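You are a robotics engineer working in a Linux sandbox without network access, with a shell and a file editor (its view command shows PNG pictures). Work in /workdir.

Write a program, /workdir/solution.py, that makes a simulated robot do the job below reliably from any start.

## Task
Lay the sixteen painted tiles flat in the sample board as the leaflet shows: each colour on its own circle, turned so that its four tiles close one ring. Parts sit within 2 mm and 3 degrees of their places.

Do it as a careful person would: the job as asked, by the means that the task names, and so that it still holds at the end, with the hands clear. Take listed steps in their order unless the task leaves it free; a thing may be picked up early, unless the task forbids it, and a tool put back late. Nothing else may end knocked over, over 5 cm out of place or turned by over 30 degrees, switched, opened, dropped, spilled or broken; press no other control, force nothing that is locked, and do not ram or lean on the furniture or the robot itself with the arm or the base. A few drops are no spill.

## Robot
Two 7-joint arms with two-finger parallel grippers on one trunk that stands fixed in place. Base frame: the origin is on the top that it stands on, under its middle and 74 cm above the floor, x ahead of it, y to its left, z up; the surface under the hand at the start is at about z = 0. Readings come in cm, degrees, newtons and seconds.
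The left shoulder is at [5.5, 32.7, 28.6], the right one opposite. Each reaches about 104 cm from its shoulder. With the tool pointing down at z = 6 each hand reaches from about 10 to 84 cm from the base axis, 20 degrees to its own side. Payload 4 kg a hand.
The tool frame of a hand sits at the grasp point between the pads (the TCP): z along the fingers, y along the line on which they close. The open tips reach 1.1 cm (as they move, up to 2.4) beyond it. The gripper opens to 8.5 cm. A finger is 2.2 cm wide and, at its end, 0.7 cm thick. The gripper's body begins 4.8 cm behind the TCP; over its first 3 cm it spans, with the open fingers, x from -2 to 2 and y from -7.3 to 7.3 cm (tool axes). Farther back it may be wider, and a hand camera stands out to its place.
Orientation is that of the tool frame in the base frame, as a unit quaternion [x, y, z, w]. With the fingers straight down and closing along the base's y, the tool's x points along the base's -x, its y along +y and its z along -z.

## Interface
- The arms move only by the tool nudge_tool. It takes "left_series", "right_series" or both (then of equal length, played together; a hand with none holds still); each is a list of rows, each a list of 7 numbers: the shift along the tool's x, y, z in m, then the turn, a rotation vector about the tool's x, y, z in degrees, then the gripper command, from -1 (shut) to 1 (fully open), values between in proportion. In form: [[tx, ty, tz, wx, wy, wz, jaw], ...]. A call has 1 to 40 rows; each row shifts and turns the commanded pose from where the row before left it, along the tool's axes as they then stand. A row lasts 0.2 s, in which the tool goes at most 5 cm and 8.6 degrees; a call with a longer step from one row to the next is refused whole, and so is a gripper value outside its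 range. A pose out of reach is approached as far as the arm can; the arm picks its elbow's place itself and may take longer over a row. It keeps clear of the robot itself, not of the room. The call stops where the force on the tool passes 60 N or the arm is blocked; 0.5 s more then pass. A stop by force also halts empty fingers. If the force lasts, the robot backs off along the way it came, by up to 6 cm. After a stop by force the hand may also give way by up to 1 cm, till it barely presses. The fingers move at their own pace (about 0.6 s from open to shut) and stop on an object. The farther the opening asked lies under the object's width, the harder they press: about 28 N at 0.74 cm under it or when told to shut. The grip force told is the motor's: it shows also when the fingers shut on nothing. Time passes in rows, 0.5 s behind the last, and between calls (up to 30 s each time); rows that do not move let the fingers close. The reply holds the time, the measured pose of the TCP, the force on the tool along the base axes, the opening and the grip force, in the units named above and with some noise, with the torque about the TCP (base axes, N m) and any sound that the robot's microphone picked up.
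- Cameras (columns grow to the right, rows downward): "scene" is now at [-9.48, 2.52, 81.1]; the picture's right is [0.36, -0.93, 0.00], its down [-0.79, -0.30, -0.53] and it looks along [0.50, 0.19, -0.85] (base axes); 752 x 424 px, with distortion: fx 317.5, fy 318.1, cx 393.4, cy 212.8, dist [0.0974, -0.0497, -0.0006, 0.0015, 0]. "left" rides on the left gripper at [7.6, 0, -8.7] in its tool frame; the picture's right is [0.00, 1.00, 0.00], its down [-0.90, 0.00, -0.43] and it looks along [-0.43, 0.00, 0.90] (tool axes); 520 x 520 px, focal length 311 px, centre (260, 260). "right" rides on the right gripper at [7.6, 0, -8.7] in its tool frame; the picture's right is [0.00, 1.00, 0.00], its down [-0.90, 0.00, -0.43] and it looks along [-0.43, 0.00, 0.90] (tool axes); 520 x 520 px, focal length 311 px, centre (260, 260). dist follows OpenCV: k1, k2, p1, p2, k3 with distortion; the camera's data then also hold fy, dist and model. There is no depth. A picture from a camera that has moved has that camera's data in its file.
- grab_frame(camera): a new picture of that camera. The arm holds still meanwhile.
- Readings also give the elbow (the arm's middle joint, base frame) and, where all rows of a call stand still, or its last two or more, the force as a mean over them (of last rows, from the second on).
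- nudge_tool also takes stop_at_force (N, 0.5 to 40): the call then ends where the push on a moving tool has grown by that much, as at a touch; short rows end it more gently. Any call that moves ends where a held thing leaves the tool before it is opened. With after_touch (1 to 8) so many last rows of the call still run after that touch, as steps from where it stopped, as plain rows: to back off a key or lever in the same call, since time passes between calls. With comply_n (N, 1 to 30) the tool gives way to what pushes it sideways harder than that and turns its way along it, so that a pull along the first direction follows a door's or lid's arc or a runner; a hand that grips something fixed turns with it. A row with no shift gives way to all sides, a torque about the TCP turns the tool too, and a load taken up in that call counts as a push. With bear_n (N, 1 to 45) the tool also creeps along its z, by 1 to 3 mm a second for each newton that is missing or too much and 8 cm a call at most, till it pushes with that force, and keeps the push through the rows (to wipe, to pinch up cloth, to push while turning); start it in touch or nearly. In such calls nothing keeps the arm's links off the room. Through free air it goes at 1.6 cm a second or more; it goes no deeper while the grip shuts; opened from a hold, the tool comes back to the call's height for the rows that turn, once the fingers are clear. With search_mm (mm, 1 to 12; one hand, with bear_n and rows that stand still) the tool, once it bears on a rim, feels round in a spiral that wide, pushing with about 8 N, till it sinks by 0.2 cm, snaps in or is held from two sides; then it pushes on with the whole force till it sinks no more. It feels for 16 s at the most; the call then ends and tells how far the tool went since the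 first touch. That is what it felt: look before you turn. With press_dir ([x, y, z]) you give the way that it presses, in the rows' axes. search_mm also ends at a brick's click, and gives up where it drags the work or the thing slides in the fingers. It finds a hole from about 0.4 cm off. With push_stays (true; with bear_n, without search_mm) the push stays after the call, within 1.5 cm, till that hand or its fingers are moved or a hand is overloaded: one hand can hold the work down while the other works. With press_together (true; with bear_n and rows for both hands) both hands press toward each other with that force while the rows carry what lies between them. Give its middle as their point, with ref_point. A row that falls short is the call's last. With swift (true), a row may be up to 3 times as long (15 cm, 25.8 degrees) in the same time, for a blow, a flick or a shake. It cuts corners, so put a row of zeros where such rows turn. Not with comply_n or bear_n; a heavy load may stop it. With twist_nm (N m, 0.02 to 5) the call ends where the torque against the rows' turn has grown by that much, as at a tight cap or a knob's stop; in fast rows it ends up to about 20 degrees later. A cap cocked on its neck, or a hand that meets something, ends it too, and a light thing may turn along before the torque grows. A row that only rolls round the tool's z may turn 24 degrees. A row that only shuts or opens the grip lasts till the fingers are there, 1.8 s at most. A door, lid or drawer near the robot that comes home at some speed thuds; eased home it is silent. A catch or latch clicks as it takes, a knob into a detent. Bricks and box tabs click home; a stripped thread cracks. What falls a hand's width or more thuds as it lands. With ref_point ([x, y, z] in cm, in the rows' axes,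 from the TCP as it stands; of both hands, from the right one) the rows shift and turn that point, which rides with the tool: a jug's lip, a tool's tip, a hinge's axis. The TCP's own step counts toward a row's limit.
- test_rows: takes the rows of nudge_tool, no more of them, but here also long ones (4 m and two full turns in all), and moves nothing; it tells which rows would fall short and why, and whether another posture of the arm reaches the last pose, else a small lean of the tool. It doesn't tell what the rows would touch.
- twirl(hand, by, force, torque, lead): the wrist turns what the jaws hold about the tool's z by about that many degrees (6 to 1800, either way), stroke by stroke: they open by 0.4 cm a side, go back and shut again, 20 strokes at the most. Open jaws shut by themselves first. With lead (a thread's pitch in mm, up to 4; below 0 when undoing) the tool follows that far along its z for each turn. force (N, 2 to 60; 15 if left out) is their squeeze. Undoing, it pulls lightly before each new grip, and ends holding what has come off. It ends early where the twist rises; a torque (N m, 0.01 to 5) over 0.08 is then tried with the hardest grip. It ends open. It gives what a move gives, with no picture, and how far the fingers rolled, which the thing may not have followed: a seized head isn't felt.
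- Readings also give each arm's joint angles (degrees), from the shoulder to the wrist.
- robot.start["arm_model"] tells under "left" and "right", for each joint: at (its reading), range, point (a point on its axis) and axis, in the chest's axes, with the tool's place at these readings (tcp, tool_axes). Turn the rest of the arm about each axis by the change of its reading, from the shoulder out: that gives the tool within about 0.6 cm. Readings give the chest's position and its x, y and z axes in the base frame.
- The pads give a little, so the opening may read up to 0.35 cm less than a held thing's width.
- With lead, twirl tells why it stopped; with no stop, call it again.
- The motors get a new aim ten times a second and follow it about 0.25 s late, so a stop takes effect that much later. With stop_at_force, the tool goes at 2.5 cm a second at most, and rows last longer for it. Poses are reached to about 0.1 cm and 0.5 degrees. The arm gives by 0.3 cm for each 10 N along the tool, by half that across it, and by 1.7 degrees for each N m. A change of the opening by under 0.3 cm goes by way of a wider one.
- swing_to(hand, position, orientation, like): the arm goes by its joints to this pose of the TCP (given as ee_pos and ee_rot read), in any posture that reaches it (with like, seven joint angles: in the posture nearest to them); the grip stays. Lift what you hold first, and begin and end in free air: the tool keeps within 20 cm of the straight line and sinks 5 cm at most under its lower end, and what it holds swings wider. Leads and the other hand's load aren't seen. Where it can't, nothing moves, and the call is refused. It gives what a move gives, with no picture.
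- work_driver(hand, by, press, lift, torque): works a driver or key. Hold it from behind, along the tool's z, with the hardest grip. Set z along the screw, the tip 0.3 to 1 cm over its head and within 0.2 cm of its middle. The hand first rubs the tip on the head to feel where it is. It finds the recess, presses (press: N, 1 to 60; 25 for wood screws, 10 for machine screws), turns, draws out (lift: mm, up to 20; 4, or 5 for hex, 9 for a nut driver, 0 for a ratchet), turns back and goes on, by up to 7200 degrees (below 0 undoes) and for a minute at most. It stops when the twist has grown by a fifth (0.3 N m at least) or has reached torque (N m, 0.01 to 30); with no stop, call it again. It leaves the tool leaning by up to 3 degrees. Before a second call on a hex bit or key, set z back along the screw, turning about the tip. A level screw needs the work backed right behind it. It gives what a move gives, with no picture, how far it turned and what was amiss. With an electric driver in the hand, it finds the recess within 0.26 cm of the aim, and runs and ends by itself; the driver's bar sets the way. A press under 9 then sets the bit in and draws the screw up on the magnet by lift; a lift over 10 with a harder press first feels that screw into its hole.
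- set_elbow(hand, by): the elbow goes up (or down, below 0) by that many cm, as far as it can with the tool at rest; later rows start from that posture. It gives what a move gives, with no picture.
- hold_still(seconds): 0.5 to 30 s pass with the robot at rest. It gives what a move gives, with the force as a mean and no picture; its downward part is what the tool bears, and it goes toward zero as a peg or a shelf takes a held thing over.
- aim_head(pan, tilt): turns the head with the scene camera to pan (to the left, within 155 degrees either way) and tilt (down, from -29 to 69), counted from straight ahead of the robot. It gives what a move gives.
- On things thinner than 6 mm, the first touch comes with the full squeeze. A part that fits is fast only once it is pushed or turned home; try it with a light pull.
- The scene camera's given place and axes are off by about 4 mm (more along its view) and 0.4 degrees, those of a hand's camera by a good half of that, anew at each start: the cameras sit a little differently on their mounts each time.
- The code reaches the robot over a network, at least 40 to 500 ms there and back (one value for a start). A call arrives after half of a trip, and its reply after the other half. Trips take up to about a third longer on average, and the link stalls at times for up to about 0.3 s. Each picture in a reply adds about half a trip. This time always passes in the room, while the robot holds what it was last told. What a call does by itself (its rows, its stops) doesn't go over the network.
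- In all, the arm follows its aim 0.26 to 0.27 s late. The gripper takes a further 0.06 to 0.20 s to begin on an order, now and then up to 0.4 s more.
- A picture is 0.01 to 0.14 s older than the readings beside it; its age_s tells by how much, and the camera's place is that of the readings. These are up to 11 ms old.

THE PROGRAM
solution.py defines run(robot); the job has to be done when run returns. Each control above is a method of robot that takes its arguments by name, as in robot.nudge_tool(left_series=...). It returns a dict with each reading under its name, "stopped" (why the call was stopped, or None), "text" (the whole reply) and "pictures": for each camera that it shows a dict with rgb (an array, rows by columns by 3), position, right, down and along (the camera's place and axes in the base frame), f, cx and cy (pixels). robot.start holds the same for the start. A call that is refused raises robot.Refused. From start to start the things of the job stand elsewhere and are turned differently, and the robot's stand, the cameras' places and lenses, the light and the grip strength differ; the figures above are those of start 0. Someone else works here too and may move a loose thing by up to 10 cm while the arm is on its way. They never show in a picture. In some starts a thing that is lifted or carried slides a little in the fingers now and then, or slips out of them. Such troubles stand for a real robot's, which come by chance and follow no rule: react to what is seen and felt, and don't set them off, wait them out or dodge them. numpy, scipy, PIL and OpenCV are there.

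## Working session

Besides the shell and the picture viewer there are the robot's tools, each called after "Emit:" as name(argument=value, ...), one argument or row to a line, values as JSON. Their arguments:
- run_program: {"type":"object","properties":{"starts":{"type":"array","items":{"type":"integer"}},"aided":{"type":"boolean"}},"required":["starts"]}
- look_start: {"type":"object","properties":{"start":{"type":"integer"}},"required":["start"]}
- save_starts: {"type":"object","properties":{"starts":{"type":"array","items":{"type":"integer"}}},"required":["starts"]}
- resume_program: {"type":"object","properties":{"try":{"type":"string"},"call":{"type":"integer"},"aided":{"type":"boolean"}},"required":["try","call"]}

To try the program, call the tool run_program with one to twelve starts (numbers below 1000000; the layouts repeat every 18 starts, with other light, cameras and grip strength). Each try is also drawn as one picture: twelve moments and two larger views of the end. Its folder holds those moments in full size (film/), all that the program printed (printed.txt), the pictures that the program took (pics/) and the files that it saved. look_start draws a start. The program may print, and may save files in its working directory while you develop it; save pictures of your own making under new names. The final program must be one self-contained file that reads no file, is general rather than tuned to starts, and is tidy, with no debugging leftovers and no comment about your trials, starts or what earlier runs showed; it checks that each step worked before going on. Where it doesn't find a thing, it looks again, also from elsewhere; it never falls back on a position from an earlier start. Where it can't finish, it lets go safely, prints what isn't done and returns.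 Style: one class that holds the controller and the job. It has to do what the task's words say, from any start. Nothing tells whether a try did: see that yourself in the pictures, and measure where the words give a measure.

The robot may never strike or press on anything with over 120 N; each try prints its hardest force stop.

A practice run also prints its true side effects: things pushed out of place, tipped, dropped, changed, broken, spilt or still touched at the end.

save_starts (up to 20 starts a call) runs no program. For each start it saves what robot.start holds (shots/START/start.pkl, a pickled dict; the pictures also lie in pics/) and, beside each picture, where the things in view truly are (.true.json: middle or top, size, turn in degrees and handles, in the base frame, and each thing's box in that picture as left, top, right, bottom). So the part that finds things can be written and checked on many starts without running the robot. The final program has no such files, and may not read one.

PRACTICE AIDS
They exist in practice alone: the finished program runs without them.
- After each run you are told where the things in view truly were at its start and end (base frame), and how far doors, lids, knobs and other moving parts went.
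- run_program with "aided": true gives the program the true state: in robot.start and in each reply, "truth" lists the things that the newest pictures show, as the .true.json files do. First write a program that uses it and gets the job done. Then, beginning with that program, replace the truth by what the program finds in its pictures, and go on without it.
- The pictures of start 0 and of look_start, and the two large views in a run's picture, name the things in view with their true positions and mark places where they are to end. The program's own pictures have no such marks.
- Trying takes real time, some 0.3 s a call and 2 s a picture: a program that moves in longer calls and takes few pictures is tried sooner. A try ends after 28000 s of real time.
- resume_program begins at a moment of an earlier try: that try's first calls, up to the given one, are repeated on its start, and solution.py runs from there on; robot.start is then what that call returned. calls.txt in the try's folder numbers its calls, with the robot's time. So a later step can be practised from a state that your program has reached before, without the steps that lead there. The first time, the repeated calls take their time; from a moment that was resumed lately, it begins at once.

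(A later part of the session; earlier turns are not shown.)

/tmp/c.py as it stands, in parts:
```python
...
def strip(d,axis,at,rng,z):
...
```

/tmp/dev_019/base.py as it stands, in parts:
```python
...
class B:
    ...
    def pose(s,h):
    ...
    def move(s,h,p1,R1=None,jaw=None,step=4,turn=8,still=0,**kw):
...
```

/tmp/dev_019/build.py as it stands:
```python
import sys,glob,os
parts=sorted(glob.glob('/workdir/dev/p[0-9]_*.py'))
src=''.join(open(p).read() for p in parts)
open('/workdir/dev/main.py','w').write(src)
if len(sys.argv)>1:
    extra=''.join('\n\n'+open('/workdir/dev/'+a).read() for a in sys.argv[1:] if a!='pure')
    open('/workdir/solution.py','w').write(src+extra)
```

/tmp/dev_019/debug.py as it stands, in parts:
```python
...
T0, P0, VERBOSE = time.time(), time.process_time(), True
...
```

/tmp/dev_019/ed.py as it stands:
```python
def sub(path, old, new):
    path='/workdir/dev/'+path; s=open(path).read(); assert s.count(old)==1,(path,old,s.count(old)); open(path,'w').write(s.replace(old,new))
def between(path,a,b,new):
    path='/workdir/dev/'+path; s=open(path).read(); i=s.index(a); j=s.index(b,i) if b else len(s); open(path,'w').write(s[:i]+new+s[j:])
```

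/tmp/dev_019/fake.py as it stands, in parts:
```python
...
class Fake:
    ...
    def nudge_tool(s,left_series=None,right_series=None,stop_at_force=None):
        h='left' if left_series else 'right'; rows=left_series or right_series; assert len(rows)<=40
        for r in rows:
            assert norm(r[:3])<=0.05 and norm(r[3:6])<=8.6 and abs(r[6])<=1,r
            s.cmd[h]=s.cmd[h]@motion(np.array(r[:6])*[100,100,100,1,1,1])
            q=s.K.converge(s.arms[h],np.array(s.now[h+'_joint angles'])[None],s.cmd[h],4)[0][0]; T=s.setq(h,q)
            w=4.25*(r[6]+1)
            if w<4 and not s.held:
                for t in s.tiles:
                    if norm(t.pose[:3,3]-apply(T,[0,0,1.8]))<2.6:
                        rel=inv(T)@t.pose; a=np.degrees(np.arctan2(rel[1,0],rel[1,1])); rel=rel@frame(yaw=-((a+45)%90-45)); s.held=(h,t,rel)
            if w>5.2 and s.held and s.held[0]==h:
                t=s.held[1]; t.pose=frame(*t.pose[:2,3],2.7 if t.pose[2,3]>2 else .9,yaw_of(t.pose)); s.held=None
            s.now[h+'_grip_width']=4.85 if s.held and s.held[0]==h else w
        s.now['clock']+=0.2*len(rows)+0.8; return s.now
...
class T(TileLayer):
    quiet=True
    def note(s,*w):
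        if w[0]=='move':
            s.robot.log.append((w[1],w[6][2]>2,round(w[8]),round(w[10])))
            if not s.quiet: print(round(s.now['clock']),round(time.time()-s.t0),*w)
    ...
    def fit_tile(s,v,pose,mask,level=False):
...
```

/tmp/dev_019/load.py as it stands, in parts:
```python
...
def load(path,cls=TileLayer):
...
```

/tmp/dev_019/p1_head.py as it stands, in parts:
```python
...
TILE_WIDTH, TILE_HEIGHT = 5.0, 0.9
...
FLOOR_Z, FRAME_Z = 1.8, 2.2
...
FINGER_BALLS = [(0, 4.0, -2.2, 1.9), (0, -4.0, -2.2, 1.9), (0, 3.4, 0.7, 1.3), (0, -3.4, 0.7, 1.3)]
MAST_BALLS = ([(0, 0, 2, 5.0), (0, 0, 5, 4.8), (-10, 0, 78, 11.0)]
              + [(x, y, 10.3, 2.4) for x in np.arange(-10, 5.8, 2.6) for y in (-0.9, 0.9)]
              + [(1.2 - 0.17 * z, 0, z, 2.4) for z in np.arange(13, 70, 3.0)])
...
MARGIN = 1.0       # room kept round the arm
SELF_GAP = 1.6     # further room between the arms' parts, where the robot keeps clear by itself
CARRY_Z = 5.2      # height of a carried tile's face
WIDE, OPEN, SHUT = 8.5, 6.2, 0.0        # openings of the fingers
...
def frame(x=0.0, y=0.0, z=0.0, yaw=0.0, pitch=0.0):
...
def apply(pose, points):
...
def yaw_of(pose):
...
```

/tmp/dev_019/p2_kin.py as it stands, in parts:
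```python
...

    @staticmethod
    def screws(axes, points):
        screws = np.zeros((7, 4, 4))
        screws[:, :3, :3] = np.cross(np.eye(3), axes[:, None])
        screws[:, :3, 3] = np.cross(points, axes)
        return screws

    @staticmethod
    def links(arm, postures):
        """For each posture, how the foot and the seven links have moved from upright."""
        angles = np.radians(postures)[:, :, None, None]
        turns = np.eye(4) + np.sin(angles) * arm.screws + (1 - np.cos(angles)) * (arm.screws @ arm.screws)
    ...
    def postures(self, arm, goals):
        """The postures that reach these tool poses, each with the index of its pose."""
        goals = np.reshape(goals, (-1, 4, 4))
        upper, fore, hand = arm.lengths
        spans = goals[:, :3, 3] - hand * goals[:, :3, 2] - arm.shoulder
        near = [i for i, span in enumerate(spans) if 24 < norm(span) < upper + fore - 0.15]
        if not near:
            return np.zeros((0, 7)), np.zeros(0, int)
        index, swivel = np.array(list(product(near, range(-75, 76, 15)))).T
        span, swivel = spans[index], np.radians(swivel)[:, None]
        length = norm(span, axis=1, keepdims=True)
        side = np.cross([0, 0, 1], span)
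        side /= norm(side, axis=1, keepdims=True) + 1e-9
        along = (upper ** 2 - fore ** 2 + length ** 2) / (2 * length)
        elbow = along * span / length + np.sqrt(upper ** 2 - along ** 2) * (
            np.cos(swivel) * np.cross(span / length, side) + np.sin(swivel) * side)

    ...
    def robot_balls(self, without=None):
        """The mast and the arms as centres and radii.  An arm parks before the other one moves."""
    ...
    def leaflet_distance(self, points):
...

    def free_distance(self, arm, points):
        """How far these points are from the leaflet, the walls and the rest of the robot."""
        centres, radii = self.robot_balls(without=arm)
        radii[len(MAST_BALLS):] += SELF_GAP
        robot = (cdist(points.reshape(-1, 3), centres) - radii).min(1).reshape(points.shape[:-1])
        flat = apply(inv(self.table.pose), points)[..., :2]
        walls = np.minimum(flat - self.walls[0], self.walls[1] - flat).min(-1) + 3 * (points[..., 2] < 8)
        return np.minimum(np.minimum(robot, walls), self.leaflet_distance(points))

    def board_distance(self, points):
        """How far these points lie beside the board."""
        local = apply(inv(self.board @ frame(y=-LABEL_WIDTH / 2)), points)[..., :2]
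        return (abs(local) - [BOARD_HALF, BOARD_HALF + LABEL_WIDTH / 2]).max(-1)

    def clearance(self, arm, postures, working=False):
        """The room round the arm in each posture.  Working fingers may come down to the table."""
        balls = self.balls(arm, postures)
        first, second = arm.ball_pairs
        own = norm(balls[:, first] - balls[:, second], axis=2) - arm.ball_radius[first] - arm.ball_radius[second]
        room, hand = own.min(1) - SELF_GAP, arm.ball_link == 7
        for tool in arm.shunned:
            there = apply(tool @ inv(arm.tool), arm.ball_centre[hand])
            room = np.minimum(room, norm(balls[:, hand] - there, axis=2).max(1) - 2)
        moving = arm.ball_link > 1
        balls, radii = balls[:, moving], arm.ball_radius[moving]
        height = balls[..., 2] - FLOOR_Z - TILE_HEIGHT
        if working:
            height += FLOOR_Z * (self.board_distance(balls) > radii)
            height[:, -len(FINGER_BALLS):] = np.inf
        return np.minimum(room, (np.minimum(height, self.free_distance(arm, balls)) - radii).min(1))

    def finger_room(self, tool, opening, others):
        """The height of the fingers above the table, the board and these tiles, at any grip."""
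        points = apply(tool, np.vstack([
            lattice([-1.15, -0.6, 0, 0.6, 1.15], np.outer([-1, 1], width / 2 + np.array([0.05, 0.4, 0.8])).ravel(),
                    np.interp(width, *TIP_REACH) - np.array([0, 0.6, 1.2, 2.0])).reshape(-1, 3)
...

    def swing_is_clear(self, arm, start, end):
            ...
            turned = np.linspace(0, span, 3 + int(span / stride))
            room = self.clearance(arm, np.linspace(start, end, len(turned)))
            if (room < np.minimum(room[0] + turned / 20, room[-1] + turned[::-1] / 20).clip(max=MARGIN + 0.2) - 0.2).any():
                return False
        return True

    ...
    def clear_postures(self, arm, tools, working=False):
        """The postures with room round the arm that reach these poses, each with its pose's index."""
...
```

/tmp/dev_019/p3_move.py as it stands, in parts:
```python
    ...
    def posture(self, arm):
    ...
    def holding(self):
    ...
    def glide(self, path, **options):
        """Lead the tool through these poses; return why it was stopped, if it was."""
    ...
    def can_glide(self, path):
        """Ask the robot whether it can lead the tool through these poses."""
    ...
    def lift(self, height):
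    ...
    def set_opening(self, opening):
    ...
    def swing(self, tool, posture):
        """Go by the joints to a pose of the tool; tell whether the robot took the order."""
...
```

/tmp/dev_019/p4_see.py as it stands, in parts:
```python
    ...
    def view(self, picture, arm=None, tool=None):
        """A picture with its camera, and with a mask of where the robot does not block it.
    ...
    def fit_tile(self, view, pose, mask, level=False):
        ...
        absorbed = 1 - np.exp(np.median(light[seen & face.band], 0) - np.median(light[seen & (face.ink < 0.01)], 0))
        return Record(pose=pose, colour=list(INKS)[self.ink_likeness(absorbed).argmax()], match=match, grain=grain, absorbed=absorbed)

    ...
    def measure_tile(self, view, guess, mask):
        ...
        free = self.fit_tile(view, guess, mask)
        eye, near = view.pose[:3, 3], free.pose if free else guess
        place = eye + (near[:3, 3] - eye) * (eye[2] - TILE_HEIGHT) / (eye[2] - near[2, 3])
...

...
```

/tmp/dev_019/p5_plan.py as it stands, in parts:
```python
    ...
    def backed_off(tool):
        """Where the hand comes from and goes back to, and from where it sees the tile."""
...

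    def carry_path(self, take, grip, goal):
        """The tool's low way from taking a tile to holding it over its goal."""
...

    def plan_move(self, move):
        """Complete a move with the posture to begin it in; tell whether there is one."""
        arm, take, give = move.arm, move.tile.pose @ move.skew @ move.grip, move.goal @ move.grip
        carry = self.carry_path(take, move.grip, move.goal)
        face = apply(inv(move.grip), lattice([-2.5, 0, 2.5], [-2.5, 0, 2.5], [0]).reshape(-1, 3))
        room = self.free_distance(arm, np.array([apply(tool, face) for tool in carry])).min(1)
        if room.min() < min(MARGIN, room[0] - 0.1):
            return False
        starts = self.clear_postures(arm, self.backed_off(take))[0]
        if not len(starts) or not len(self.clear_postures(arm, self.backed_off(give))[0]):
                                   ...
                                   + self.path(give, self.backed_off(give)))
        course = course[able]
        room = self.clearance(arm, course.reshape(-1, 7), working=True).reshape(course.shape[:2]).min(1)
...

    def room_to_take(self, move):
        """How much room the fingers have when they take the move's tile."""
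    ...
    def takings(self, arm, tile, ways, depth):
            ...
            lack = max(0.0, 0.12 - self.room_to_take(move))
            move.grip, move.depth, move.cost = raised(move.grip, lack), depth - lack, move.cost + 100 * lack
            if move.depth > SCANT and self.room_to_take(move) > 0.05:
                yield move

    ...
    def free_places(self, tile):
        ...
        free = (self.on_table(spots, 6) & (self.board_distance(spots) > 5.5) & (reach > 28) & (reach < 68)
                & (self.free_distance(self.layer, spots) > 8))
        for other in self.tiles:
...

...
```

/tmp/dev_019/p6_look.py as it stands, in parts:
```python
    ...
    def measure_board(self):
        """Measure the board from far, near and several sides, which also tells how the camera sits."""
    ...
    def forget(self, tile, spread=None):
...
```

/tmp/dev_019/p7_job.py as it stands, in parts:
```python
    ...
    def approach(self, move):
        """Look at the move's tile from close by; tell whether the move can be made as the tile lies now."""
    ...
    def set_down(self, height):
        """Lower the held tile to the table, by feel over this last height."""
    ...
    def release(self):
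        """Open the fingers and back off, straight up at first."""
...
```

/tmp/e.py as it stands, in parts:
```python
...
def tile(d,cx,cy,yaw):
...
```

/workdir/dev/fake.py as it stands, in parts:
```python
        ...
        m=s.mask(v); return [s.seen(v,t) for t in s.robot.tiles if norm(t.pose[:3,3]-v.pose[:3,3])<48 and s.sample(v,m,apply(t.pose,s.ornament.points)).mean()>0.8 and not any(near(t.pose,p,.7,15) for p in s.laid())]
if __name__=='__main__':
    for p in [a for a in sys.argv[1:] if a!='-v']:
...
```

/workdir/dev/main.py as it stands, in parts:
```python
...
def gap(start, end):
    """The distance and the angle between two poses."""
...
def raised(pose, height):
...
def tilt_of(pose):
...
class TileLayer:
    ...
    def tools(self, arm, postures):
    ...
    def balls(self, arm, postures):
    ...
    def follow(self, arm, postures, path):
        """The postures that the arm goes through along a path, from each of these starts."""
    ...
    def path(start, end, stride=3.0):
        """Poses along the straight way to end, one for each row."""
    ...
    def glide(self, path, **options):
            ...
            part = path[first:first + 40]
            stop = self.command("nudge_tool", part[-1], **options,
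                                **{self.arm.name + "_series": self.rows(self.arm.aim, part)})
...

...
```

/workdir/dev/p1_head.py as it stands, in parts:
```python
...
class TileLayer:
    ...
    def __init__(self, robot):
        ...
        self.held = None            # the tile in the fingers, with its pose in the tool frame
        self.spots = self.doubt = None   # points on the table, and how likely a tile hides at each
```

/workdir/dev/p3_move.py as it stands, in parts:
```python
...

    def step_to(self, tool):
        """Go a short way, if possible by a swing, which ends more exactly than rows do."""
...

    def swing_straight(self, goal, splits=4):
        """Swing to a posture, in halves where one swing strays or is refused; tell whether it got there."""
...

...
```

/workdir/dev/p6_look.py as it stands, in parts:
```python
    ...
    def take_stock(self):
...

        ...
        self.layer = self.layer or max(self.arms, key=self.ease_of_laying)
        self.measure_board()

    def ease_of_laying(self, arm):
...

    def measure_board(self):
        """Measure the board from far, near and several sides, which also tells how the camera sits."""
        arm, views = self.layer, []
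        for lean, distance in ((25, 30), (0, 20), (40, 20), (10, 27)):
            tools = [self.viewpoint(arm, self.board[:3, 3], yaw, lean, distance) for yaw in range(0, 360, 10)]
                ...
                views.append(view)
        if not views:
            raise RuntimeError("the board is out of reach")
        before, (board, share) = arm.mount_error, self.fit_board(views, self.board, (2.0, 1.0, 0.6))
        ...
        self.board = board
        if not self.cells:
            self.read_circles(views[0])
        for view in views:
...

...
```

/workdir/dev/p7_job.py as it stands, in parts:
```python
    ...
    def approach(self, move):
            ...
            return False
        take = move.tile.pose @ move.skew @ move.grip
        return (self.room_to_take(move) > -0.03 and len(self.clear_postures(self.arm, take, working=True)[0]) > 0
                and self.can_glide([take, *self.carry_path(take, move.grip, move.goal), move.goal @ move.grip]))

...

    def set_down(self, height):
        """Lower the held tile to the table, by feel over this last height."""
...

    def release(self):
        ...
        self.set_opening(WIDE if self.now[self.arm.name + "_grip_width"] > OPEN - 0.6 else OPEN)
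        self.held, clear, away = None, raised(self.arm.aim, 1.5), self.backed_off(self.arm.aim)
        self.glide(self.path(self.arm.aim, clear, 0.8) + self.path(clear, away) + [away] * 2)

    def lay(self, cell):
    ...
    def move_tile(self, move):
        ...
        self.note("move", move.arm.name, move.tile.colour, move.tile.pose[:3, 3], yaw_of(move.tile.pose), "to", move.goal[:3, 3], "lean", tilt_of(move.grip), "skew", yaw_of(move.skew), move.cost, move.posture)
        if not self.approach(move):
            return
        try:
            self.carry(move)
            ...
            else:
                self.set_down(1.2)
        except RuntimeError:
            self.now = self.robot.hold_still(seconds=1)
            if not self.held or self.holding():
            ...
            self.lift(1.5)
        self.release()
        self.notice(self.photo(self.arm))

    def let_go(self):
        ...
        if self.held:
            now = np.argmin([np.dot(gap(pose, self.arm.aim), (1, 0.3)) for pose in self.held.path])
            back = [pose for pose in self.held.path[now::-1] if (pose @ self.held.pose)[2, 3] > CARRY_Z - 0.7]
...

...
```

```bash
cd /workdir; cat > dev/t_follow.py <<'EOF'
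from load import *
def carries():
    out=[]
    for f in sorted(glob.glob('/workdir/runs/0[12]*_start*/log.txt')):
        prev=None
        for l in open(f):
            m=re.search(r'#(\d+)\s+(nudge_tool|swing_to) (\w+) .* dt \S+ (.*?) ([\d.]+) \[([^\]]*)\] room',l)
            if not m: continue
            q=np.array(m[6].split(),float)
            if m[2]=='nudge_tool' and prev and prev[0]==m[3] and m[4].replace('None','').strip()=='' and int(m[1])>3: out.append((f,int(m[1]),m[3],prev[1],q))
            prev=(m[3],q)
    return out
if __name__=='__main__':
    L=load('/workdir/lay/10.pkl'); A={a.name:a for a in L.arms}; res=[]
    for f,n,name,q0,q1 in carries():
        a=A[name]; T0,T1=L.tools(a,np.array([q0,q1]))
        if gap(T0,T1)[0]<12: continue
        up=raised(T0,4.3); c,able=L.follow(a,q0[None],L.path(T0,up,1.2)+L.path(up,T1)); c=c[0]
        e=L.balls(a,np.array([c[-1],q1]))[:,12:14].mean(1)
        res.append((norm(e[0]-e[1]),f.split('/')[-2],n,name,q0,c[-1].round(),q1,abs(c[:,5]).min().round(),c[:,3].min().round(),abs(c[:,1]).min().round(),able[0]))
    res.sort(key=lambda r:-r[0]); d=np.array([r[0] for r in res]); print(len(d),np.percentile(d,[50,75,90,95,99,100]))
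    for r in res[:25]: print(round(r[0],1),*r[1:])
EOF
python3 dev/t_follow.py; grep -E "room -[0-9]" runs/017_start8/log.txt runs/019_start{12,33}/log.txt | cut -c1-230
```

```text
410 [ 0.22  0.4   0.66  1.36 15.91 33.88]
33.9 019_start28 76 right [ 17.  84.  16.  32. -80.  33.  80.] [   7.   53.    3.  106. -126.   42.  157.] [-34.  83. -72. 104. -44. -27. 120.] 28.0 32.0 53.0 True
31.2 017_start8 137 right [ 41.  81.  43.  37. -73.  32.  39.] [  32.   50.   32.  111. -124.   42.  133.] [-21.  60. -50. 109. -39. -23.  84.] 23.0 37.0 50.0 True
20.3 017_start9 284 right [ 27.  88.  25.  22. -40.  18.  16.] [ 28.  78.  19.  39. -42.  12.  24.] [ 17.  52.   0. 111. -38. -41.  12.] 12.0 22.0 78.0 False
18.8 017_start11 323 left [ 28.  83.  68.  17. -56.  80. -46.] [ 34.  78.  68.  28. -55.  80. -42.] [ 60.  71.  70.  61. -54.  70. -39.] 80.0 12.0 78.0 False
16.4 019_start17 241 right [  47.   77.   50.   40.  118.  -48. -156.] [  47.   70.   47.   47.  117.  -50. -144.] [ 42.  49.  16.  88. 154. -74. -12.] 48.0 39.0 70.0 False
10.8 019_start12 284 right [ 34.  86.  76.  25.  99. -58.  11.] [ 38.  80.  75.  38.  98. -60.  20.] [ 40.  66.  69.  92.  84. -59.  76.] 58.0 24.0 80.0 False
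7.9 014_start15 279 left [ -50.   55.  -28.  135. -109.  -63.  -19.] [  21.   69.  -48.   73. -172.  -76.  -63.] [  22.   80.  -67.   61. -155.  -83.  -77.] 63.0 73.0 47.0 False
4.8 017_start11 82 right [   8.   48.  -39.  135. -150.  -39.  -49.] [  22.   62.  -39.   69. -168.  -75.  -57.] [  17.   67.  -53.   69. -156.  -78.  -66.] 39.0 69.0 42.0 True
4.5 019_start33 132 left [ -65.   46.  -36.  139. -121.  -50.  -25.] [   4.   60.  -45.   81. -169.  -61.  -75.] [  -0.   65.  -56.   81. -157.  -63.  -84.] 50.0 81.0 38.0 True
4.2 019_start16 126 right [ 22.  82. -69.  33.  69.  70.  -2.] [ 23.  67. -58.  69.  70.  70. -84.] [ 27.  62. -46.  69.  59.  63. -80.] 69.0 31.0 67.0 True
3.8 019_start14 182 right [ 58.  76.  69.  60. -72.  66.  18.] [ 78.  48.  60. 115. -73.  55. 111.] [ 74.  44.  52. 115. -69.  49. 108.] 55.0 59.0 48.0 True
2.9 019_start33 378 right [  67.   78.  -37.   29. -156.  -87.  120.] [  49.   51.  -48.   98. -142.  -67.  151.] [  46.   54.  -55.   98. -137.  -70.  147.] 67.0 27.0 51.0 True
2.7 019_start33 307 left [ -39.   52.  -16.  136. -113.  -53.  -16.] [  40.   74.  -41.   52. -168. -100.  -43.] [  38.   77.  -51.   52. -160. -101.  -48.] 53.0 52.0 44.0 True
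2.6 012_start1 53 right [ 39.  78.  62.  40. 124. -68. -17.] [ 68.  41.  33. 107. 125. -40.  90.] [ 63.  39.  25. 107. 131. -36.  85.] 40.0 38.0 41.0 True
2.4 019_start33 111 right [ 55.  76. -45.  47.  36.  42.  20.] [ 95.  44.  30. 106.  19.  30. -96.] [ 99.  46.  36. 106.   9.  29. -87.] 16.0 46.0 44.0 True
2.0 012_start4 87 right [ 93.  50.  21.  87. 158. -46.  32.] [ 54.  52.  21.  74. 161. -59.  64.] [ 57.  53.  28.  74. 155. -60.  68.] 46.0 74.0 45.0 True
1.8 019_start20 148 left [ -81.   46.  -40.  119. -138.  -48.  -28.] [  20.   44.  -41.  108. -161.  -37. -106.] [  18.   46.  -45.  108. -155.  -38. -111.] 28.0 108.0 34.0 True
1.6 012_start4 65 right [ 86.  43.  42. 121. 130. -36. -18.] [ 67.  46.  21.  85. 161. -52.  53.] [ 70.  47.  26.  85. 157. -53.  56.] 36.0 85.0 38.0 True
1.6 012_start2 165 left [-55.  85. -71. 133.  64. 101. 128.] [ 26.  84. -79.  83.  39.  89. 102.] [ 26.  82. -76.  83.  36.  87. 104.] 81.0 83.0 79.0 True
1.4 012_start1 204 right [ 43.  78.  61.  32. -59.  85. -94.] [ 58.  55.  53.  84. -47.  64.   3.] [ 56.  54.  49.  84. -44.  62.   1.] 64.0 29.0 55.0 True
1.4 019_start28 259 right [ 33.  79.  70.  42. -64.  70. -14.] [ 47.  52.  47.  89. -60.  62. 111.] [ 45.  51.  43.  89. -57.  60. 110.] 60.0 40.0 52.0 True
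1.3 019_start0 51 right [  64.   55.  -30.   83.   32.   51. -162.] [  36.   45.  -26.   94.   25.   48. -161.] [  38.   44.  -22.   94.   21.   47. -158.] 48.0 82.0 45.0 True
1.2 012_start1 42 right [ 36.  34.  24. 135. 134. -18. -28.] [ 63.  50.  24.  77. 157. -57. -36.] [ 65.  51.  28.  77. 154. -58. -34.] 18.0 77.0 28.0 True
1.1 019_start12 226 right [  84.   45.   -4.  100. -157.  -23.  -42.] [   3.   46.  -41.  104. -151.  -33.   33.] [   2.   47.  -44.  104. -147.  -34.   30.] 20.0 99.0 36.0 True
1.0 019_start0 79 left [ 21.  80.  68.  34. -82.  86. -91.] [ 51.  71.  71.  66. -79.  81. -90.] [ 50.  70.  68.  66. -77.  79. -90.] 81.0 32.0 71.0 True
runs/017_start8/log.txt:295s/403r/61c #137    nudge_tool right [ 65.92 -11.93   6.78] err [ 0.01 -0.15 -0.01 -0.09 -0.14  0.02] dq 0 dt 4.500 None None 5.000 [-21.  60. -50. 109. -39. -23.  84.] room -11.034
runs/017_start8/log.txt:297s/406r/61c #138    nudge_tool right [ 65.92 -11.93   3.48] err [ 0.01 -0.07 -0.06  0.02 -0.06  0.03] dq 0 dt 1.600 None None 5.000 [-21.  66. -51. 109. -34. -26.  82.] room -11.812
runs/017_start8/log.txt:300s/410r/61c #139    nudge_tool right [ 65.92 -11.93   2.28] err [ 0.12  0.   -0.18 -0.04 -0.11 -0.11] dq 0 dt 3.200 stopped in row 11 (right hand): the force on the tool changed by as much as was asked; t
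runs/017_start8/log.txt:302s/412r/61c #140    nudge_tool right [ 65.89 -11.95   2.49] err [ 0.01  0.01  0.01 -0.    0.    0.  ] dq 0 dt 2.000 None None 6.220 [-21.  67. -51. 108. -33. -27.  82.] room -11.973
runs/017_start8/log.txt:304s/414r/61c #141    nudge_tool right [ 63.61 -13.62   8.82] err [-0.06  0.02 -0.05 -0.    0.    0.  ] dq 0 dt 2.000 None None 6.220 [-24.  57. -52. 114. -38. -23.  82.] room -12.550
runs/019_start12/log.txt:494s/771r/90c #231    nudge_tool right [44.65 -3.68 12.51] err [ 0.02 -0.23  0.22  0.03  0.18  0.08] dq 0 dt 2.000 None None 6.210 [  -4.   43.  -52.  102. -148.  -42.   31.] room -1.795
runs/019_start33/log.txt:230s/416r/56c #116    nudge_tool right [31.    9.06 11.77] err [-0.22  0.04  0.08  0.15  0.19 -0.12] dq 0 dt 1.800 None None 6.150 [103.  40.  39. 107.  10.  33. -88.] room -0.225
```

```bash
cd /workdir; cat > /tmp/t6.py <<'EOF'
import sys; sys.path.insert(0,'/workdir/dev')
from t_follow import *
L=load('/workdir/lay/10.pkl'); A={a.name:a for a in L.arms}; res=[]
for f,n,name,q0,q1 in carries():
    a=A[name]; T0,T1=L.tools(a,np.array([q0,q1]))
    if gap(T0,T1)[0]<12: continue
    up=raised(T0,4.3); c,able=L.follow(a,q0[None],L.path(T0,up,1.2)+L.path(up,T1)); c=c[0]
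    if not able[0]: continue
    e=L.balls(a,np.array([c[-1],q1]))[:,12:14].mean(1)
    res.append((abs(c[:,5]).min(),round(norm(e[0]-e[1]),1),f.split('/')[-2],n,name,q0,c[-1].round(),abs(np.diff(c,axis=0)).max(0).round(),round(tilt_of(T0))))
    if norm(e[0]-e[1])>25: print(c.round())
res.sort(key=lambda r:r[0])
for r in res[:32]: print(round(r[0]),*r[1:])
print()
res.sort(key=lambda r:-r[-1])
for r in res[:22]: print(round(r[0]),*r[1:])
EOF
python3 /tmp/t6.py
```

```text
[[  41.   81.   43.   37.  -73.   32.   39.]
 [  41.   80.   43.   37.  -73.   33.   38.]
 [  41.   79.   44.   37.  -72.   34.   38.]
 [  41.   78.   44.   38.  -72.   34.   37.]
 [  42.   78.   45.   38.  -71.   35.   37.]
 [  42.   73.   40.   48.  -75.   32.   48.]
 [  42.   69.   35.   57.  -79.   28.   59.]
 [  40.   65.   31.   65.  -84.   26.   69.]
 [  39.   62.   27.   71.  -90.   24.   80.]
 [  37.   59.   24.   78.  -98.   23.   92.]
 [  36.   57.   23.   83. -105.   24.  102.]
 [  35.   55.   24.   89. -111.   26.  110.]
 [  35.   54.   26.   94. -116.   29.  116.]
 [  35.   53.   28.   98. -119.   32.  121.]
 [  34.   52.   29.  103. -121.   36.  125.]
 [  33.   51.   31.  107. -123.   39.  129.]
 [  32.   50.   32.  111. -124.   42.  133.]]
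[[  17.   84.   16.   32.  -80.   33.   80.]
 [  17.   83.   16.   33.  -80.   33.   79.]
 [  17.   82.   17.   33.  -79.   34.   79.]
 [  17.   81.   17.   34.  -79.   34.   78.]
 [  18.   80.   17.   34.  -78.   35.   77.]
 [  16.   74.   11.   47.  -84.   31.   91.]
 [  14.   70.    6.   58.  -90.   29.  103.]
 [  12.   66.    2.   66.  -96.   28.  115.]
 [  10.   64.    0.   74. -104.   28.  126.]
 [   9.   61.   -1.   81. -111.   29.  135.]
 [   8.   59.    0.   88. -116.   32.  142.]
 [   8.   56.    1.   94. -120.   35.  148.]
 [   7.   55.    2.  100. -124.   38.  153.]
 [   7.   53.    3.  106. -126.   42.  157.]]
0 0.4 017_start11 232 left [ 35.  80.  46.  42. -49.  26.  -0.] [ 59.  53.  29. 102. -55.  -9.  12.] [ 3.  4.  3. 10.  1.  5.  4.] 45
0 0.2 019_start16 278 right [ 24.  77.  17.  40. -16.  20.  -3.] [ 26.  48.   6. 105. -14. -17.   2.] [ 1.  5.  2. 12.  0.  7.  2.] 45
0 0.4 014_start5 297 right [ 18.  81. -31.  35.  25.  24.  12.] [ 17.  49. -11. 105.  22. -17.  -2.] [ 2.  5.  3. 12.  1.  7.  4.] 45
1 0.3 012_start3 369 right [ 17.  81. -32.  37.  26.  23.  11.] [  7.  50. -17. 103.  26. -14.   1.] [ 2.  5.  2. 11.  1.  6.  3.] 45
1 0.5 012_start4 188 left [ 25.  82.  34.  30. -48.  29.  17.] [ 48.  54.  15.  91. -56.  -7.  30.] [ 3.  4.  3. 11.  2.  6.  5.] 45
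2 0.2 014_start6 196 right [ 34.  77.  18.  40.  24.  31. -60.] [ 62.  55.  48. 114.  24. -14. -75.] [ 3.  4.  4. 11.  1.  6.  4.] 45
2 0.0 017_start9 96 right [ 13.  78.   0.  37.  26.  24. -35.] [ 28.  50.  29. 108.  24. -20. -45.] [ 2.  5.  4. 12.  1.  7.  4.] 44
5 0.1 014_start13 143 left [ 29.  72.  31.  44.  -4.  52. -60.] [ 93.  40.  44. 129.   4.   5. -67.] [ 6.  4.  1. 11.  1.  7.  1.] 30
6 0.2 017_start9 151 right [  91.   46.   31.  118.   39.   11. -106.] [ 27.  76. -59.  34.  56.  85. 124.] [ 8.  3.  9.  7.  4.  5. 12.] 31
7 0.7 012_start1 182 left [ 15.  76. -14.  43.  52.  23. -48.] [ 59.  57.  28.  88.  57.   7. -99.] [5. 4. 5. 8. 2. 3. 8.] 45
8 0.1 019_start14 249 right [ 31.  84.  48.  29. -16.  40. -49.] [ 56.  60.  47.  94. -16.   8. -43.] [ 5.  4.  1. 13.  0.  7.  2.] 46
8 0.1 017_start7 72 right [ 28.  68.  16.  52. -10.  33. -12.] [ 21.  45. -34. 110.   8.   9.  38.] [1. 4. 4. 8. 1. 5. 5.] 29
9 0.1 019_start14 197 right [ 21.  69. -16.  50.   4.  35.  25.] [ 88.  45.  44. 116. -16.  13. -45.] [ 7.  5.  6. 11.  3.  7.  7.] 29
9 0.1 017_start8 64 right [ 49.  73.  31.  42.  -7.  49. -53.] [ 14.  50. -40. 103.  22.  16.  33.] [ 4.  5.  6. 12.  3.  9.  7.] 30
9 0.5 019_start17 98 right [ 53.  35. -14. 135. -46.   9. -64.] [ 43.  51.  -1.  74. -11.  67. -36.] [3. 3. 3. 8. 5. 5. 4.] 15
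9 0.0 019_start17 111 right [ 20.  32.  -0. 139.  -0.   9. -14.] [ 43.  54.   4.  66.  -3.  60. -36.] [4. 3. 1. 8. 0. 4. 3.] 0
9 0.3 017_start10 277 right [ 24.  71.  29.  40. -21.  60. -27.] [ 45.  28.  28. 134. -21.   9. -19.] [ 3.  5.  0. 12.  0.  7.  2.] 15
11 0.1 019_start28 151 right [ 30.  32.   1. 138.  -3.  11.  11.] [ 37.  61. -11.  51.  10.  68.  44.] [1. 4. 1. 9. 1. 5. 4.] 1
12 0.3 012_start1 88 right [  50.   32.    1.  136.   -3.   12. -138.] [  44.   50.    2.   74.   -2.   56. -131.] [1. 3. 0. 7. 0. 4. 1.] 0
12 0.1 012_start3 126 right [  3.  32.   0. 136.  -0.  12.  55.] [37. 59. -5. 55.  5. 66. 49.] [5. 4. 0. 9. 0. 5. 3.] 0
12 0.0 019_start16 264 right [ 30.  33. -15. 140.  46.  12. -24.] [  7.  61. -60.  84.  55.  67. 105.] [3. 2. 4. 4. 3. 3. 8.] 1
12 0.7 019_start17 172 left [ 16.  83.  30.  27. -69.  41.  57.] [  41.   55.   15.   88. -120.   14.  116.] [ 6.  5.  4. 12. 12.  5. 10.] 45
13 0.6 017_start10 107 left [ 58.  32.  18. 140. 134. -13.  88.] [ 47.  51.  33.  79. 149. -59.  82.] [3. 3. 4. 7. 3. 4. 3.] 0
13 0.1 017_start8 28 right [ 10.  33.   0. 134.  -1.  13. -32.] [ 47.  44.  -2.  88.   2.  48. -50.] [5. 2. 0. 5. 0. 3. 3.] 0
13 0.3 017_start8 51 right [ 48.  33.   2. 134.  -3.  13. -86.] [ 46.  42.  -9.  95.   8.  44. -60.] [0. 3. 2. 6. 2. 3. 4.] 0
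13 0.2 019_start33 163 right [ 18.  33. -17. 139.  46.  13.  30.] [ 61.  52. -24.  76.  23.  56.  -4.] [6. 3. 4. 7. 3. 3. 6.] 0
14 0.7 012_start4 176 right [ 15.  78. -44.  36.  19.  56.  56.] [  77.   61.   52.   82.  -20.   72. -113.] [ 7.  5.  8. 13.  2. 10. 10.] 30
14 0.6 017_start11 116 right [ 18.  32.   1. 134.  -2.  14. -84.] [ 34.  53. -38.  83.  36.  57.   5.] [1. 2. 2. 3. 2. 2. 6.] 0
14 0.0 017_start7 144 right [ 57.  34. -18. 137.  43.  14. -43.] [ 30.  61. -38.  63.  36.  67.  22.] [4. 3. 4. 8. 2. 4. 5.] 0
14 0.2 019_start16 113 right [  59.   34.  -17.  137.   41.   14. -139.] [  34.   52.  -16.   74.   15.   56. -141.] [4. 3. 3. 7. 2. 3. 2.] 1
15 0.0 019_start17 158 right [  62.   33.  -17.  136.   39.   15. -112.] [ 28.  53. -32.  76.  30.  59. -62.] [5. 3. 3. 7. 2. 4. 5.] 0
15 0.0 019_start20 250 right [ 89.  33.  19. 138. -44.  15. -79.] [ 86.  51.  21.  75. -19.  57. -60.] [3. 3. 4. 7. 3. 3. 3.] 0

28 33.9 019_start28 76 right [ 17.  84.  16.  32. -80.  33.  80.] [   7.   53.    3.  106. -126.   42.  157.] [ 2.  6.  6. 13.  7.  3. 14.] 55
32 0.2 017_start10 80 left [ 17.  86.  31.  28.  87. -43. -98.] [ 89.  56.  33. 112.  -2. -32. -31.] [ 5.  5.  3. 12.  6.  2.  9.] 55
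8 0.1 019_start14 249 right [ 31.  84.  48.  29. -16.  40. -49.] [ 56.  60.  47.  94. -16.   8. -43.] [ 5.  4.  1. 13.  0.  7.  2.] 46
49 0.4 012_start3 65 right [  22.   80.   55.   51.   74.  -49. -104.] [ 34.  62.  55. 103.  62. -60. -67.] [ 2.  3.  1. 10.  3.  2.  8.] 46
0 0.4 017_start11 232 left [ 35.  80.  46.  42. -49.  26.  -0.] [ 59.  53.  29. 102. -55.  -9.  12.] [ 3.  4.  3. 10.  1.  5.  4.] 45
0 0.2 019_start16 278 right [ 24.  77.  17.  40. -16.  20.  -3.] [ 26.  48.   6. 105. -14. -17.   2.] [ 1.  5.  2. 12.  0.  7.  2.] 45
0 0.4 014_start5 297 right [ 18.  81. -31.  35.  25.  24.  12.] [ 17.  49. -11. 105.  22. -17.  -2.] [ 2.  5.  3. 12.  1.  7.  4.] 45
1 0.3 012_start3 369 right [ 17.  81. -32.  37.  26.  23.  11.] [  7.  50. -17. 103.  26. -14.   1.] [ 2.  5.  2. 11.  1.  6.  3.] 45
1 0.5 012_start4 188 left [ 25.  82.  34.  30. -48.  29.  17.] [ 48.  54.  15.  91. -56.  -7.  30.] [ 3.  4.  3. 11.  2.  6.  5.] 45
2 0.2 014_start6 196 right [ 34.  77.  18.  40.  24.  31. -60.] [ 62.  55.  48. 114.  24. -14. -75.] [ 3.  4.  4. 11.  1.  6.  4.] 45
7 0.7 012_start1 182 left [ 15.  76. -14.  43.  52.  23. -48.] [ 59.  57.  28.  88.  57.   7. -99.] [5. 4. 5. 8. 2. 3. 8.] 45
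12 0.7 019_start17 172 left [ 16.  83.  30.  27. -69.  41.  57.] [  41.   55.   15.   88. -120.   14.  116.] [ 6.  5.  4. 12. 12.  5. 10.] 45
19 0.5 017_start7 286 left [ 40.  82.  59.  48. -83.  31.  29.] [  70.   63.   54.   95. -112.   19.   65.] [4. 3. 2. 9. 5. 3. 6.] 45
23 31.2 017_start8 137 right [ 41.  81.  43.  37. -73.  32.  39.] [  32.   50.   32.  111. -124.   42.  133.] [ 2.  4.  5. 11.  7.  4. 11.] 45
45 0.4 014_start13 79 left [ 31.  81. -15.  30.  62.  45. -72.] [  71.   62.  -10.   68.   63.   65. -120.] [3. 3. 2. 8. 2. 2. 7.] 45
52 0.2 019_start0 265 right [  20.   82.   33.   30.   99.  -55. -101.] [ 21.  55.  25.  92.  86. -52. -55.] [ 2.  5.  2. 14.  2.  2. 10.] 45
53 2.7 019_start33 307 left [ -39.   52.  -16.  136. -113.  -53.  -16.] [  40.   74.  -41.   52. -168. -100.  -43.] [4. 3. 2. 9. 4. 5. 4.] 45
59 0.2 011_start0 161 right [  54.   63.  -46.  130. -141.  -59.  -50.] [  42.   63.  -46.   90. -140.  -94.  -17.] [3. 2. 1. 5. 2. 4. 4.] 45
62 0.1 019_start20 336 left [-49.  74. -61. 128.  50.  76. 122.] [ 13.  76. -70.  97.  29.  65.  95.] [5. 1. 1. 5. 2. 3. 4.] 45
76 0.1 012_start2 467 left [  68.   80.   73.  135.  -48.   76. -103.] [  93.   73.   78.  132.  -46.   94. -124.] [5. 1. 2. 2. 2. 3. 4.] 45
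81 0.5 019_start20 178 left [-50.  74. -60. 133.  63.  87. 135.] [ 24.  80. -69.  71.  33.  95. 118.] [5. 2. 1. 6. 3. 3. 4.] 45
81 1.6 012_start2 165 left [-55.  85. -71. 133.  64. 101. 128.] [ 26.  84. -79.  83.  39.  89. 102.] [6. 1. 1. 6. 3. 3. 5.] 45
```

```bash
cd /workdir/dev; cat > /tmp/e5.py <<'EOF'
import sys; sys.path.insert(0,'/workdir/dev')
from ed import *
between('p2_kin.py','    def free_distance','    def board_distance','''    def free_distances(self, arm, points):
        """How far these points are from the rest of the robot, the walls and the leaflet, along the first axis."""
        centres, radii = self.robot_balls(without=arm)
        radii[len(MAST_BALLS):] += SELF_GAP
        robot = (cdist(points.reshape(-1, 3), centres) - radii).min(1).reshape(points.shape[:-1])
        flat = apply(inv(self.table.pose), points)[..., :2]
        walls = np.minimum(flat - self.walls[0], self.walls[1] - flat).min(-1)
        return np.array([robot, walls + 3 * (points[..., 2] < 8), self.leaflet_distance(points)])

''')
between('p2_kin.py','    def clearance','    def finger_room','''    def clearances(self, arm, postures, working=False):
        """For each kind of obstacle, the arm's room in each posture.  Working fingers may come down to the table."""
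        balls = self.balls(arm, postures)
        first, second = arm.ball_pairs
        own = norm(balls[:, first] - balls[:, second], axis=2) - arm.ball_radius[first] - arm.ball_radius[second]
        rooms, hand = [own.min(1) - SELF_GAP], arm.ball_link == 7
        for tool in arm.shunned:
            there = apply(tool @ inv(arm.tool), arm.ball_centre[hand])
            rooms.append(norm(balls[:, hand] - there, axis=2).max(1) - 2)
        moving = arm.ball_link > 1
        balls, radii = balls[:, moving], arm.ball_radius[moving]
        height = balls[..., 2] - FLOOR_Z - TILE_HEIGHT
        if working:
            height += FLOOR_Z * (self.board_distance(balls) > radii)
            height[:, -len(FINGER_BALLS):] = np.inf
        return np.array([*rooms, (height - radii).min(1), *(self.free_distances(arm, balls) - radii).min(2)])

    def clearance(self, arm, postures, working=False):
        return self.clearances(arm, postures, working).min(0)

''')
sub('p2_kin.py','''            room = self.clearance(arm, np.linspace(start, end, len(turned)))
            if (room < np.minimum(room[0] + turned / 20, room[-1] + turned[::-1] / 20).clip(max=MARGIN + 0.2) - 0.2).any():
''','''            rooms = self.clearances(arm, np.linspace(start, end, len(turned)))
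            needed = np.minimum(rooms[:, :1] + turned / 20, rooms[:, -1:] + turned[::-1] / 20) - 0.2
            if (rooms < needed.clip(max=MARGIN)).any():
''')
sub('p5_plan.py','self.free_distance(arm, np.array([apply(tool, face) for tool in carry])).min(1)','self.free_distances(arm, np.array([apply(tool, face) for tool in carry])).min((0, 2))')
sub('p5_plan.py','self.free_distance(self.layer, spots) > 8','self.free_distances(self.layer, spots).min(0) > 8')
between('p3_move.py','    def step_to','    def swing_straight','''    def lead_to(self, tool):
        """Lead the tool straight to a pose by short swings: unlike rows, they leave the elbow where it is foreseen."""
        path = [self.arm.aim, *self.path(self.arm.aim, tool, 0.5)]
        (course,), (able,) = self.follow(self.arm, self.posture(self.arm)[None], path[1:])
        places = self.tools(self.arm, np.linspace(course[0], course[-1], 9))[:, :3, 3]
        if able and len(path) > 6 and cdist(places, np.array(path)[:, :3, 3]).min(1).max() > 0.6:
            self.lead_to(path[len(path) // 2])
            self.lead_to(tool)
        elif not (able and self.swing(tool, course[-1])) and (stop := self.glide(path[1:] + [tool] * 2)):
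            raise RuntimeError(f"the {self.arm.name} arm was stopped: {stop}")

''')
between('p5_plan.py','    def carry_path','    def plan_move','''    @staticmethod
    def stations(move):
        """The tool's poses for taking the tile, with it lifted a little, over its goal and in its goal."""
        take = move.tile.pose @ move.skew @ move.grip
        return [take, raised(take, max(2.0, CARRY_Z - move.tile.pose[2, 3])),
                raised(move.goal, CARRY_Z - move.goal[2, 3]) @ move.grip, move.goal @ move.grip]

    def path_through(self, poses):
        return [pose for start, end in zip(poses, poses[1:]) for pose in self.path(start, end)]

''')
sub('p5_plan.py','''        arm, take, give = move.arm, move.tile.pose @ move.skew @ move.grip, move.goal @ move.grip
        carry = self.carry_path(take, move.grip, move.goal)
''','''        arm, stations = move.arm, self.stations(move)
        first, last = self.backed_off(stations[0]), self.backed_off(stations[-1])
''')
sub('p5_plan.py','''        room = self.free_distances(arm, np.array([apply(tool, face) for tool in carry])).min((0, 2))
''','''        faces = np.array([apply(tool, face) for tool in self.path_through(stations[:3])])
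        room = self.free_distances(arm, faces).min((0, 2))
''')
between('p5_plan.py','''        starts = self.clear_postures(arm, self.backed_off(take))''','''        course = course[able]''','''        starts = self.clear_postures(arm, first)[0]
        if not len(starts) or not len(self.clear_postures(arm, last)[0]):
            return False
        course, able = self.follow(arm, starts, self.path_through([first, *stations, last]))
''')
sub('p5_plan.py','''            move.grip, move.depth, move.cost = raised(move.grip, lack), depth - lack, move.cost + 100 * lack
''','''            move.grip, move.depth = raised(move.grip, lack), depth - lack
            move.cost += 100 * lack + self.random.uniform(0, 30) * max(0, self.setbacks - 1)
''')
sub('p1_head.py','''        self.spots = self.doubt = None''','''        self.setbacks = 0           # moves that failed in a row; they make the next plan vary
        self.spots = self.doubt = None''')
between('p7_job.py','''        take = move.tile.pose @ move.skew @ move.grip
        return (self.room''','''    def set_down''','''        stations = self.stations(move)
        return (self.room_to_take(move) > -0.03 and len(self.clear_postures(self.arm, stations[0], working=True)[0]) > 0
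                and self.can_glide([stations[0], *self.path_through(stations)]))

    def carry(self, move):
        """Take the tile and carry it to above its goal."""
        take, lifted, over, _ = self.stations(move)
        self.lead_to(take)
        self.forget(move.tile)
        self.held = Record(pose=inv(move.grip), origin=lifted)
        stop = self.set_opening(SHUT) or self.glide(self.path(take, lifted, 1.2))
        if stop:
            raise RuntimeError(f"lifting the {move.tile.colour} tile was stopped: {stop}")
        self.lead_to(over)

''')
sub('p7_job.py','''        self.held, clear, away = None, raised(self.arm.aim, 1.5), self.backed_off(self.arm.aim)
        self.glide(self.path(self.arm.aim, clear, 0.8) + self.path(clear, away) + [away] * 2)
''','''        self.held, away = None, self.backed_off(self.arm.aim)
        self.lift(1.5)
        with suppress(RuntimeError):
            self.lead_to(away)
''')
between('p7_job.py','''            now = np.argmin([np.dot''','''            self.release()
        elif''','''            with suppress(RuntimeError):
                self.lift(max(0.0, CARRY_Z - (self.arm.aim @ self.held.pose)[2, 3]))
                self.lead_to(self.held.origin)
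            if self.holding():
                self.set_down(CARRY_Z)
''')
sub('p7_job.py','''        if not self.approach(move):
            return
''','''        self.setbacks += 1
        if not self.approach(move):
            return
''')
sub('p7_job.py','''                self.set_down(1.2)
''','''                self.set_down(1.2)
            self.setbacks = 0
''')
s=open('p7_job.py').read().replace('step_to','lead_to'); open('p7_job.py','w').write(s)
sub('p6_look.py','''        self.measure_board()
''','''        for arm in sorted(self.arms, key=lambda arm: arm is self.layer):
            self.measure_board(arm)
''')
sub('p6_look.py','''    def measure_board(self):
        """Measure the board from far, near and several sides, which also tells how the camera sits."""
        arm, views = self.layer, []
''','''    def measure_board(self, arm):
        """Measure the board from far, near and several sides, which also tells how the hand's camera sits."""
        views = []
''')
sub('p6_look.py','''        if not views:
            raise''','''        if len(views) < 2 and arm is not self.layer:
            return
        if not views:
            raise''')
sub('p6_look.py','        if not self.cells:\n','        if not self.cells and arm is self.layer:\n')
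between('p4_see.py','''        eye, near = view.pose''','''    def note''','''        eye, rough = view.pose[:3, 3], free.pose if free else guess
        place = eye + (rough[:3, 3] - eye) * (eye[2] - TILE_HEIGHT) / (eye[2] - rough[2, 3])
        flat = self.fit_tile(view, frame(*place, yaw_of(rough)), mask, level=True)
        propped = free and (rough[2, 3] > TILE_HEIGHT + 0.25 or tilt_of(rough) > 7)
        if flat and self.board_distance(place) > 2 and not (propped and 1 - flat.match > 1.5 * (1 - free.match) + 0.01):
            return flat
        return free if free and 0.3 < rough[2, 3] < 5 and tilt_of(rough) < 60 else None

''')
sub('p4_see.py',', grain=grain, absorbed=absorbed)',', grain=grain)')
sub('p2_kin.py','''        near = [i for i, span in enumerate(spans) if 24 < norm(span) < upper + fore - 0.15]
        if not near:''','''        in_reach = [i for i, span in enumerate(spans) if 24 < norm(span) < upper + fore - 0.15]
        if not in_reach:''')
sub('p2_kin.py','product(near, range','product(in_reach, range')
sub('fake.py','''            s.now[h+'_grip_width']=4.85''','''            s.now[h+'_grip_width']=4.85''')
EOF
python3 /tmp/e5.py; python3 build.py; grep -n "carry_path\|step_to\|free_distance(" p*.py; cd ..; export OMP_NUM_THREADS=1 OPENBLAS_NUM_THREADS=1; (timeout 560 python3 dev/fake.py lay/{0,2,12}.pkl > /tmp/o1 2>&1 &  timeout 560 python3 dev/fake.py lay/{10,13,15}.pkl > /tmp/o2 2>&1; wait); cat /tmp/o1 /tmp/o2 | grep -v "^All six"
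```

```text
lay/0.pkl right 16 laid; sim 689 cpu 26 leans [15, 15, 15, 15] fetches [('left', 15, 0), ('right', 45, 0), ('left', 30, 0)]
lay/2.pkl right 16 laid; sim 970 cpu 55 leans [15, 15, 30] fetches [('left', 0, 0), ('left', 0, 0), ('left', 15, 0), ('left', 45, 0), ('left', 0, 0), ('left', 15, 0), ('left', 45, 0)]
lay/12.pkl right 16 laid; sim 735 cpu 22 leans [15, 30, 15, 15, 15] fetches [('right', 30, 0), ('left', 15, 0), ('right', 30, 0)]
lay/10.pkl right 16 laid; sim 646 cpu 20 leans [15, 15, 15, 15, 15] fetches [('right', 55, 0), ('left', 15, 0)]
lay/13.pkl left 16 laid; sim 603 cpu 20 leans [15, 30, 30, 15] fetches [('left', 45, 0), ('left', 30, 0)]
lay/15.pkl right 16 laid; sim 792 cpu 41 leans [30, 15, 15, 30, 15] fetches [('left', 30, 0), ('left', 15, 0), ('left', 15, 0), ('left', 45, 0)]
```

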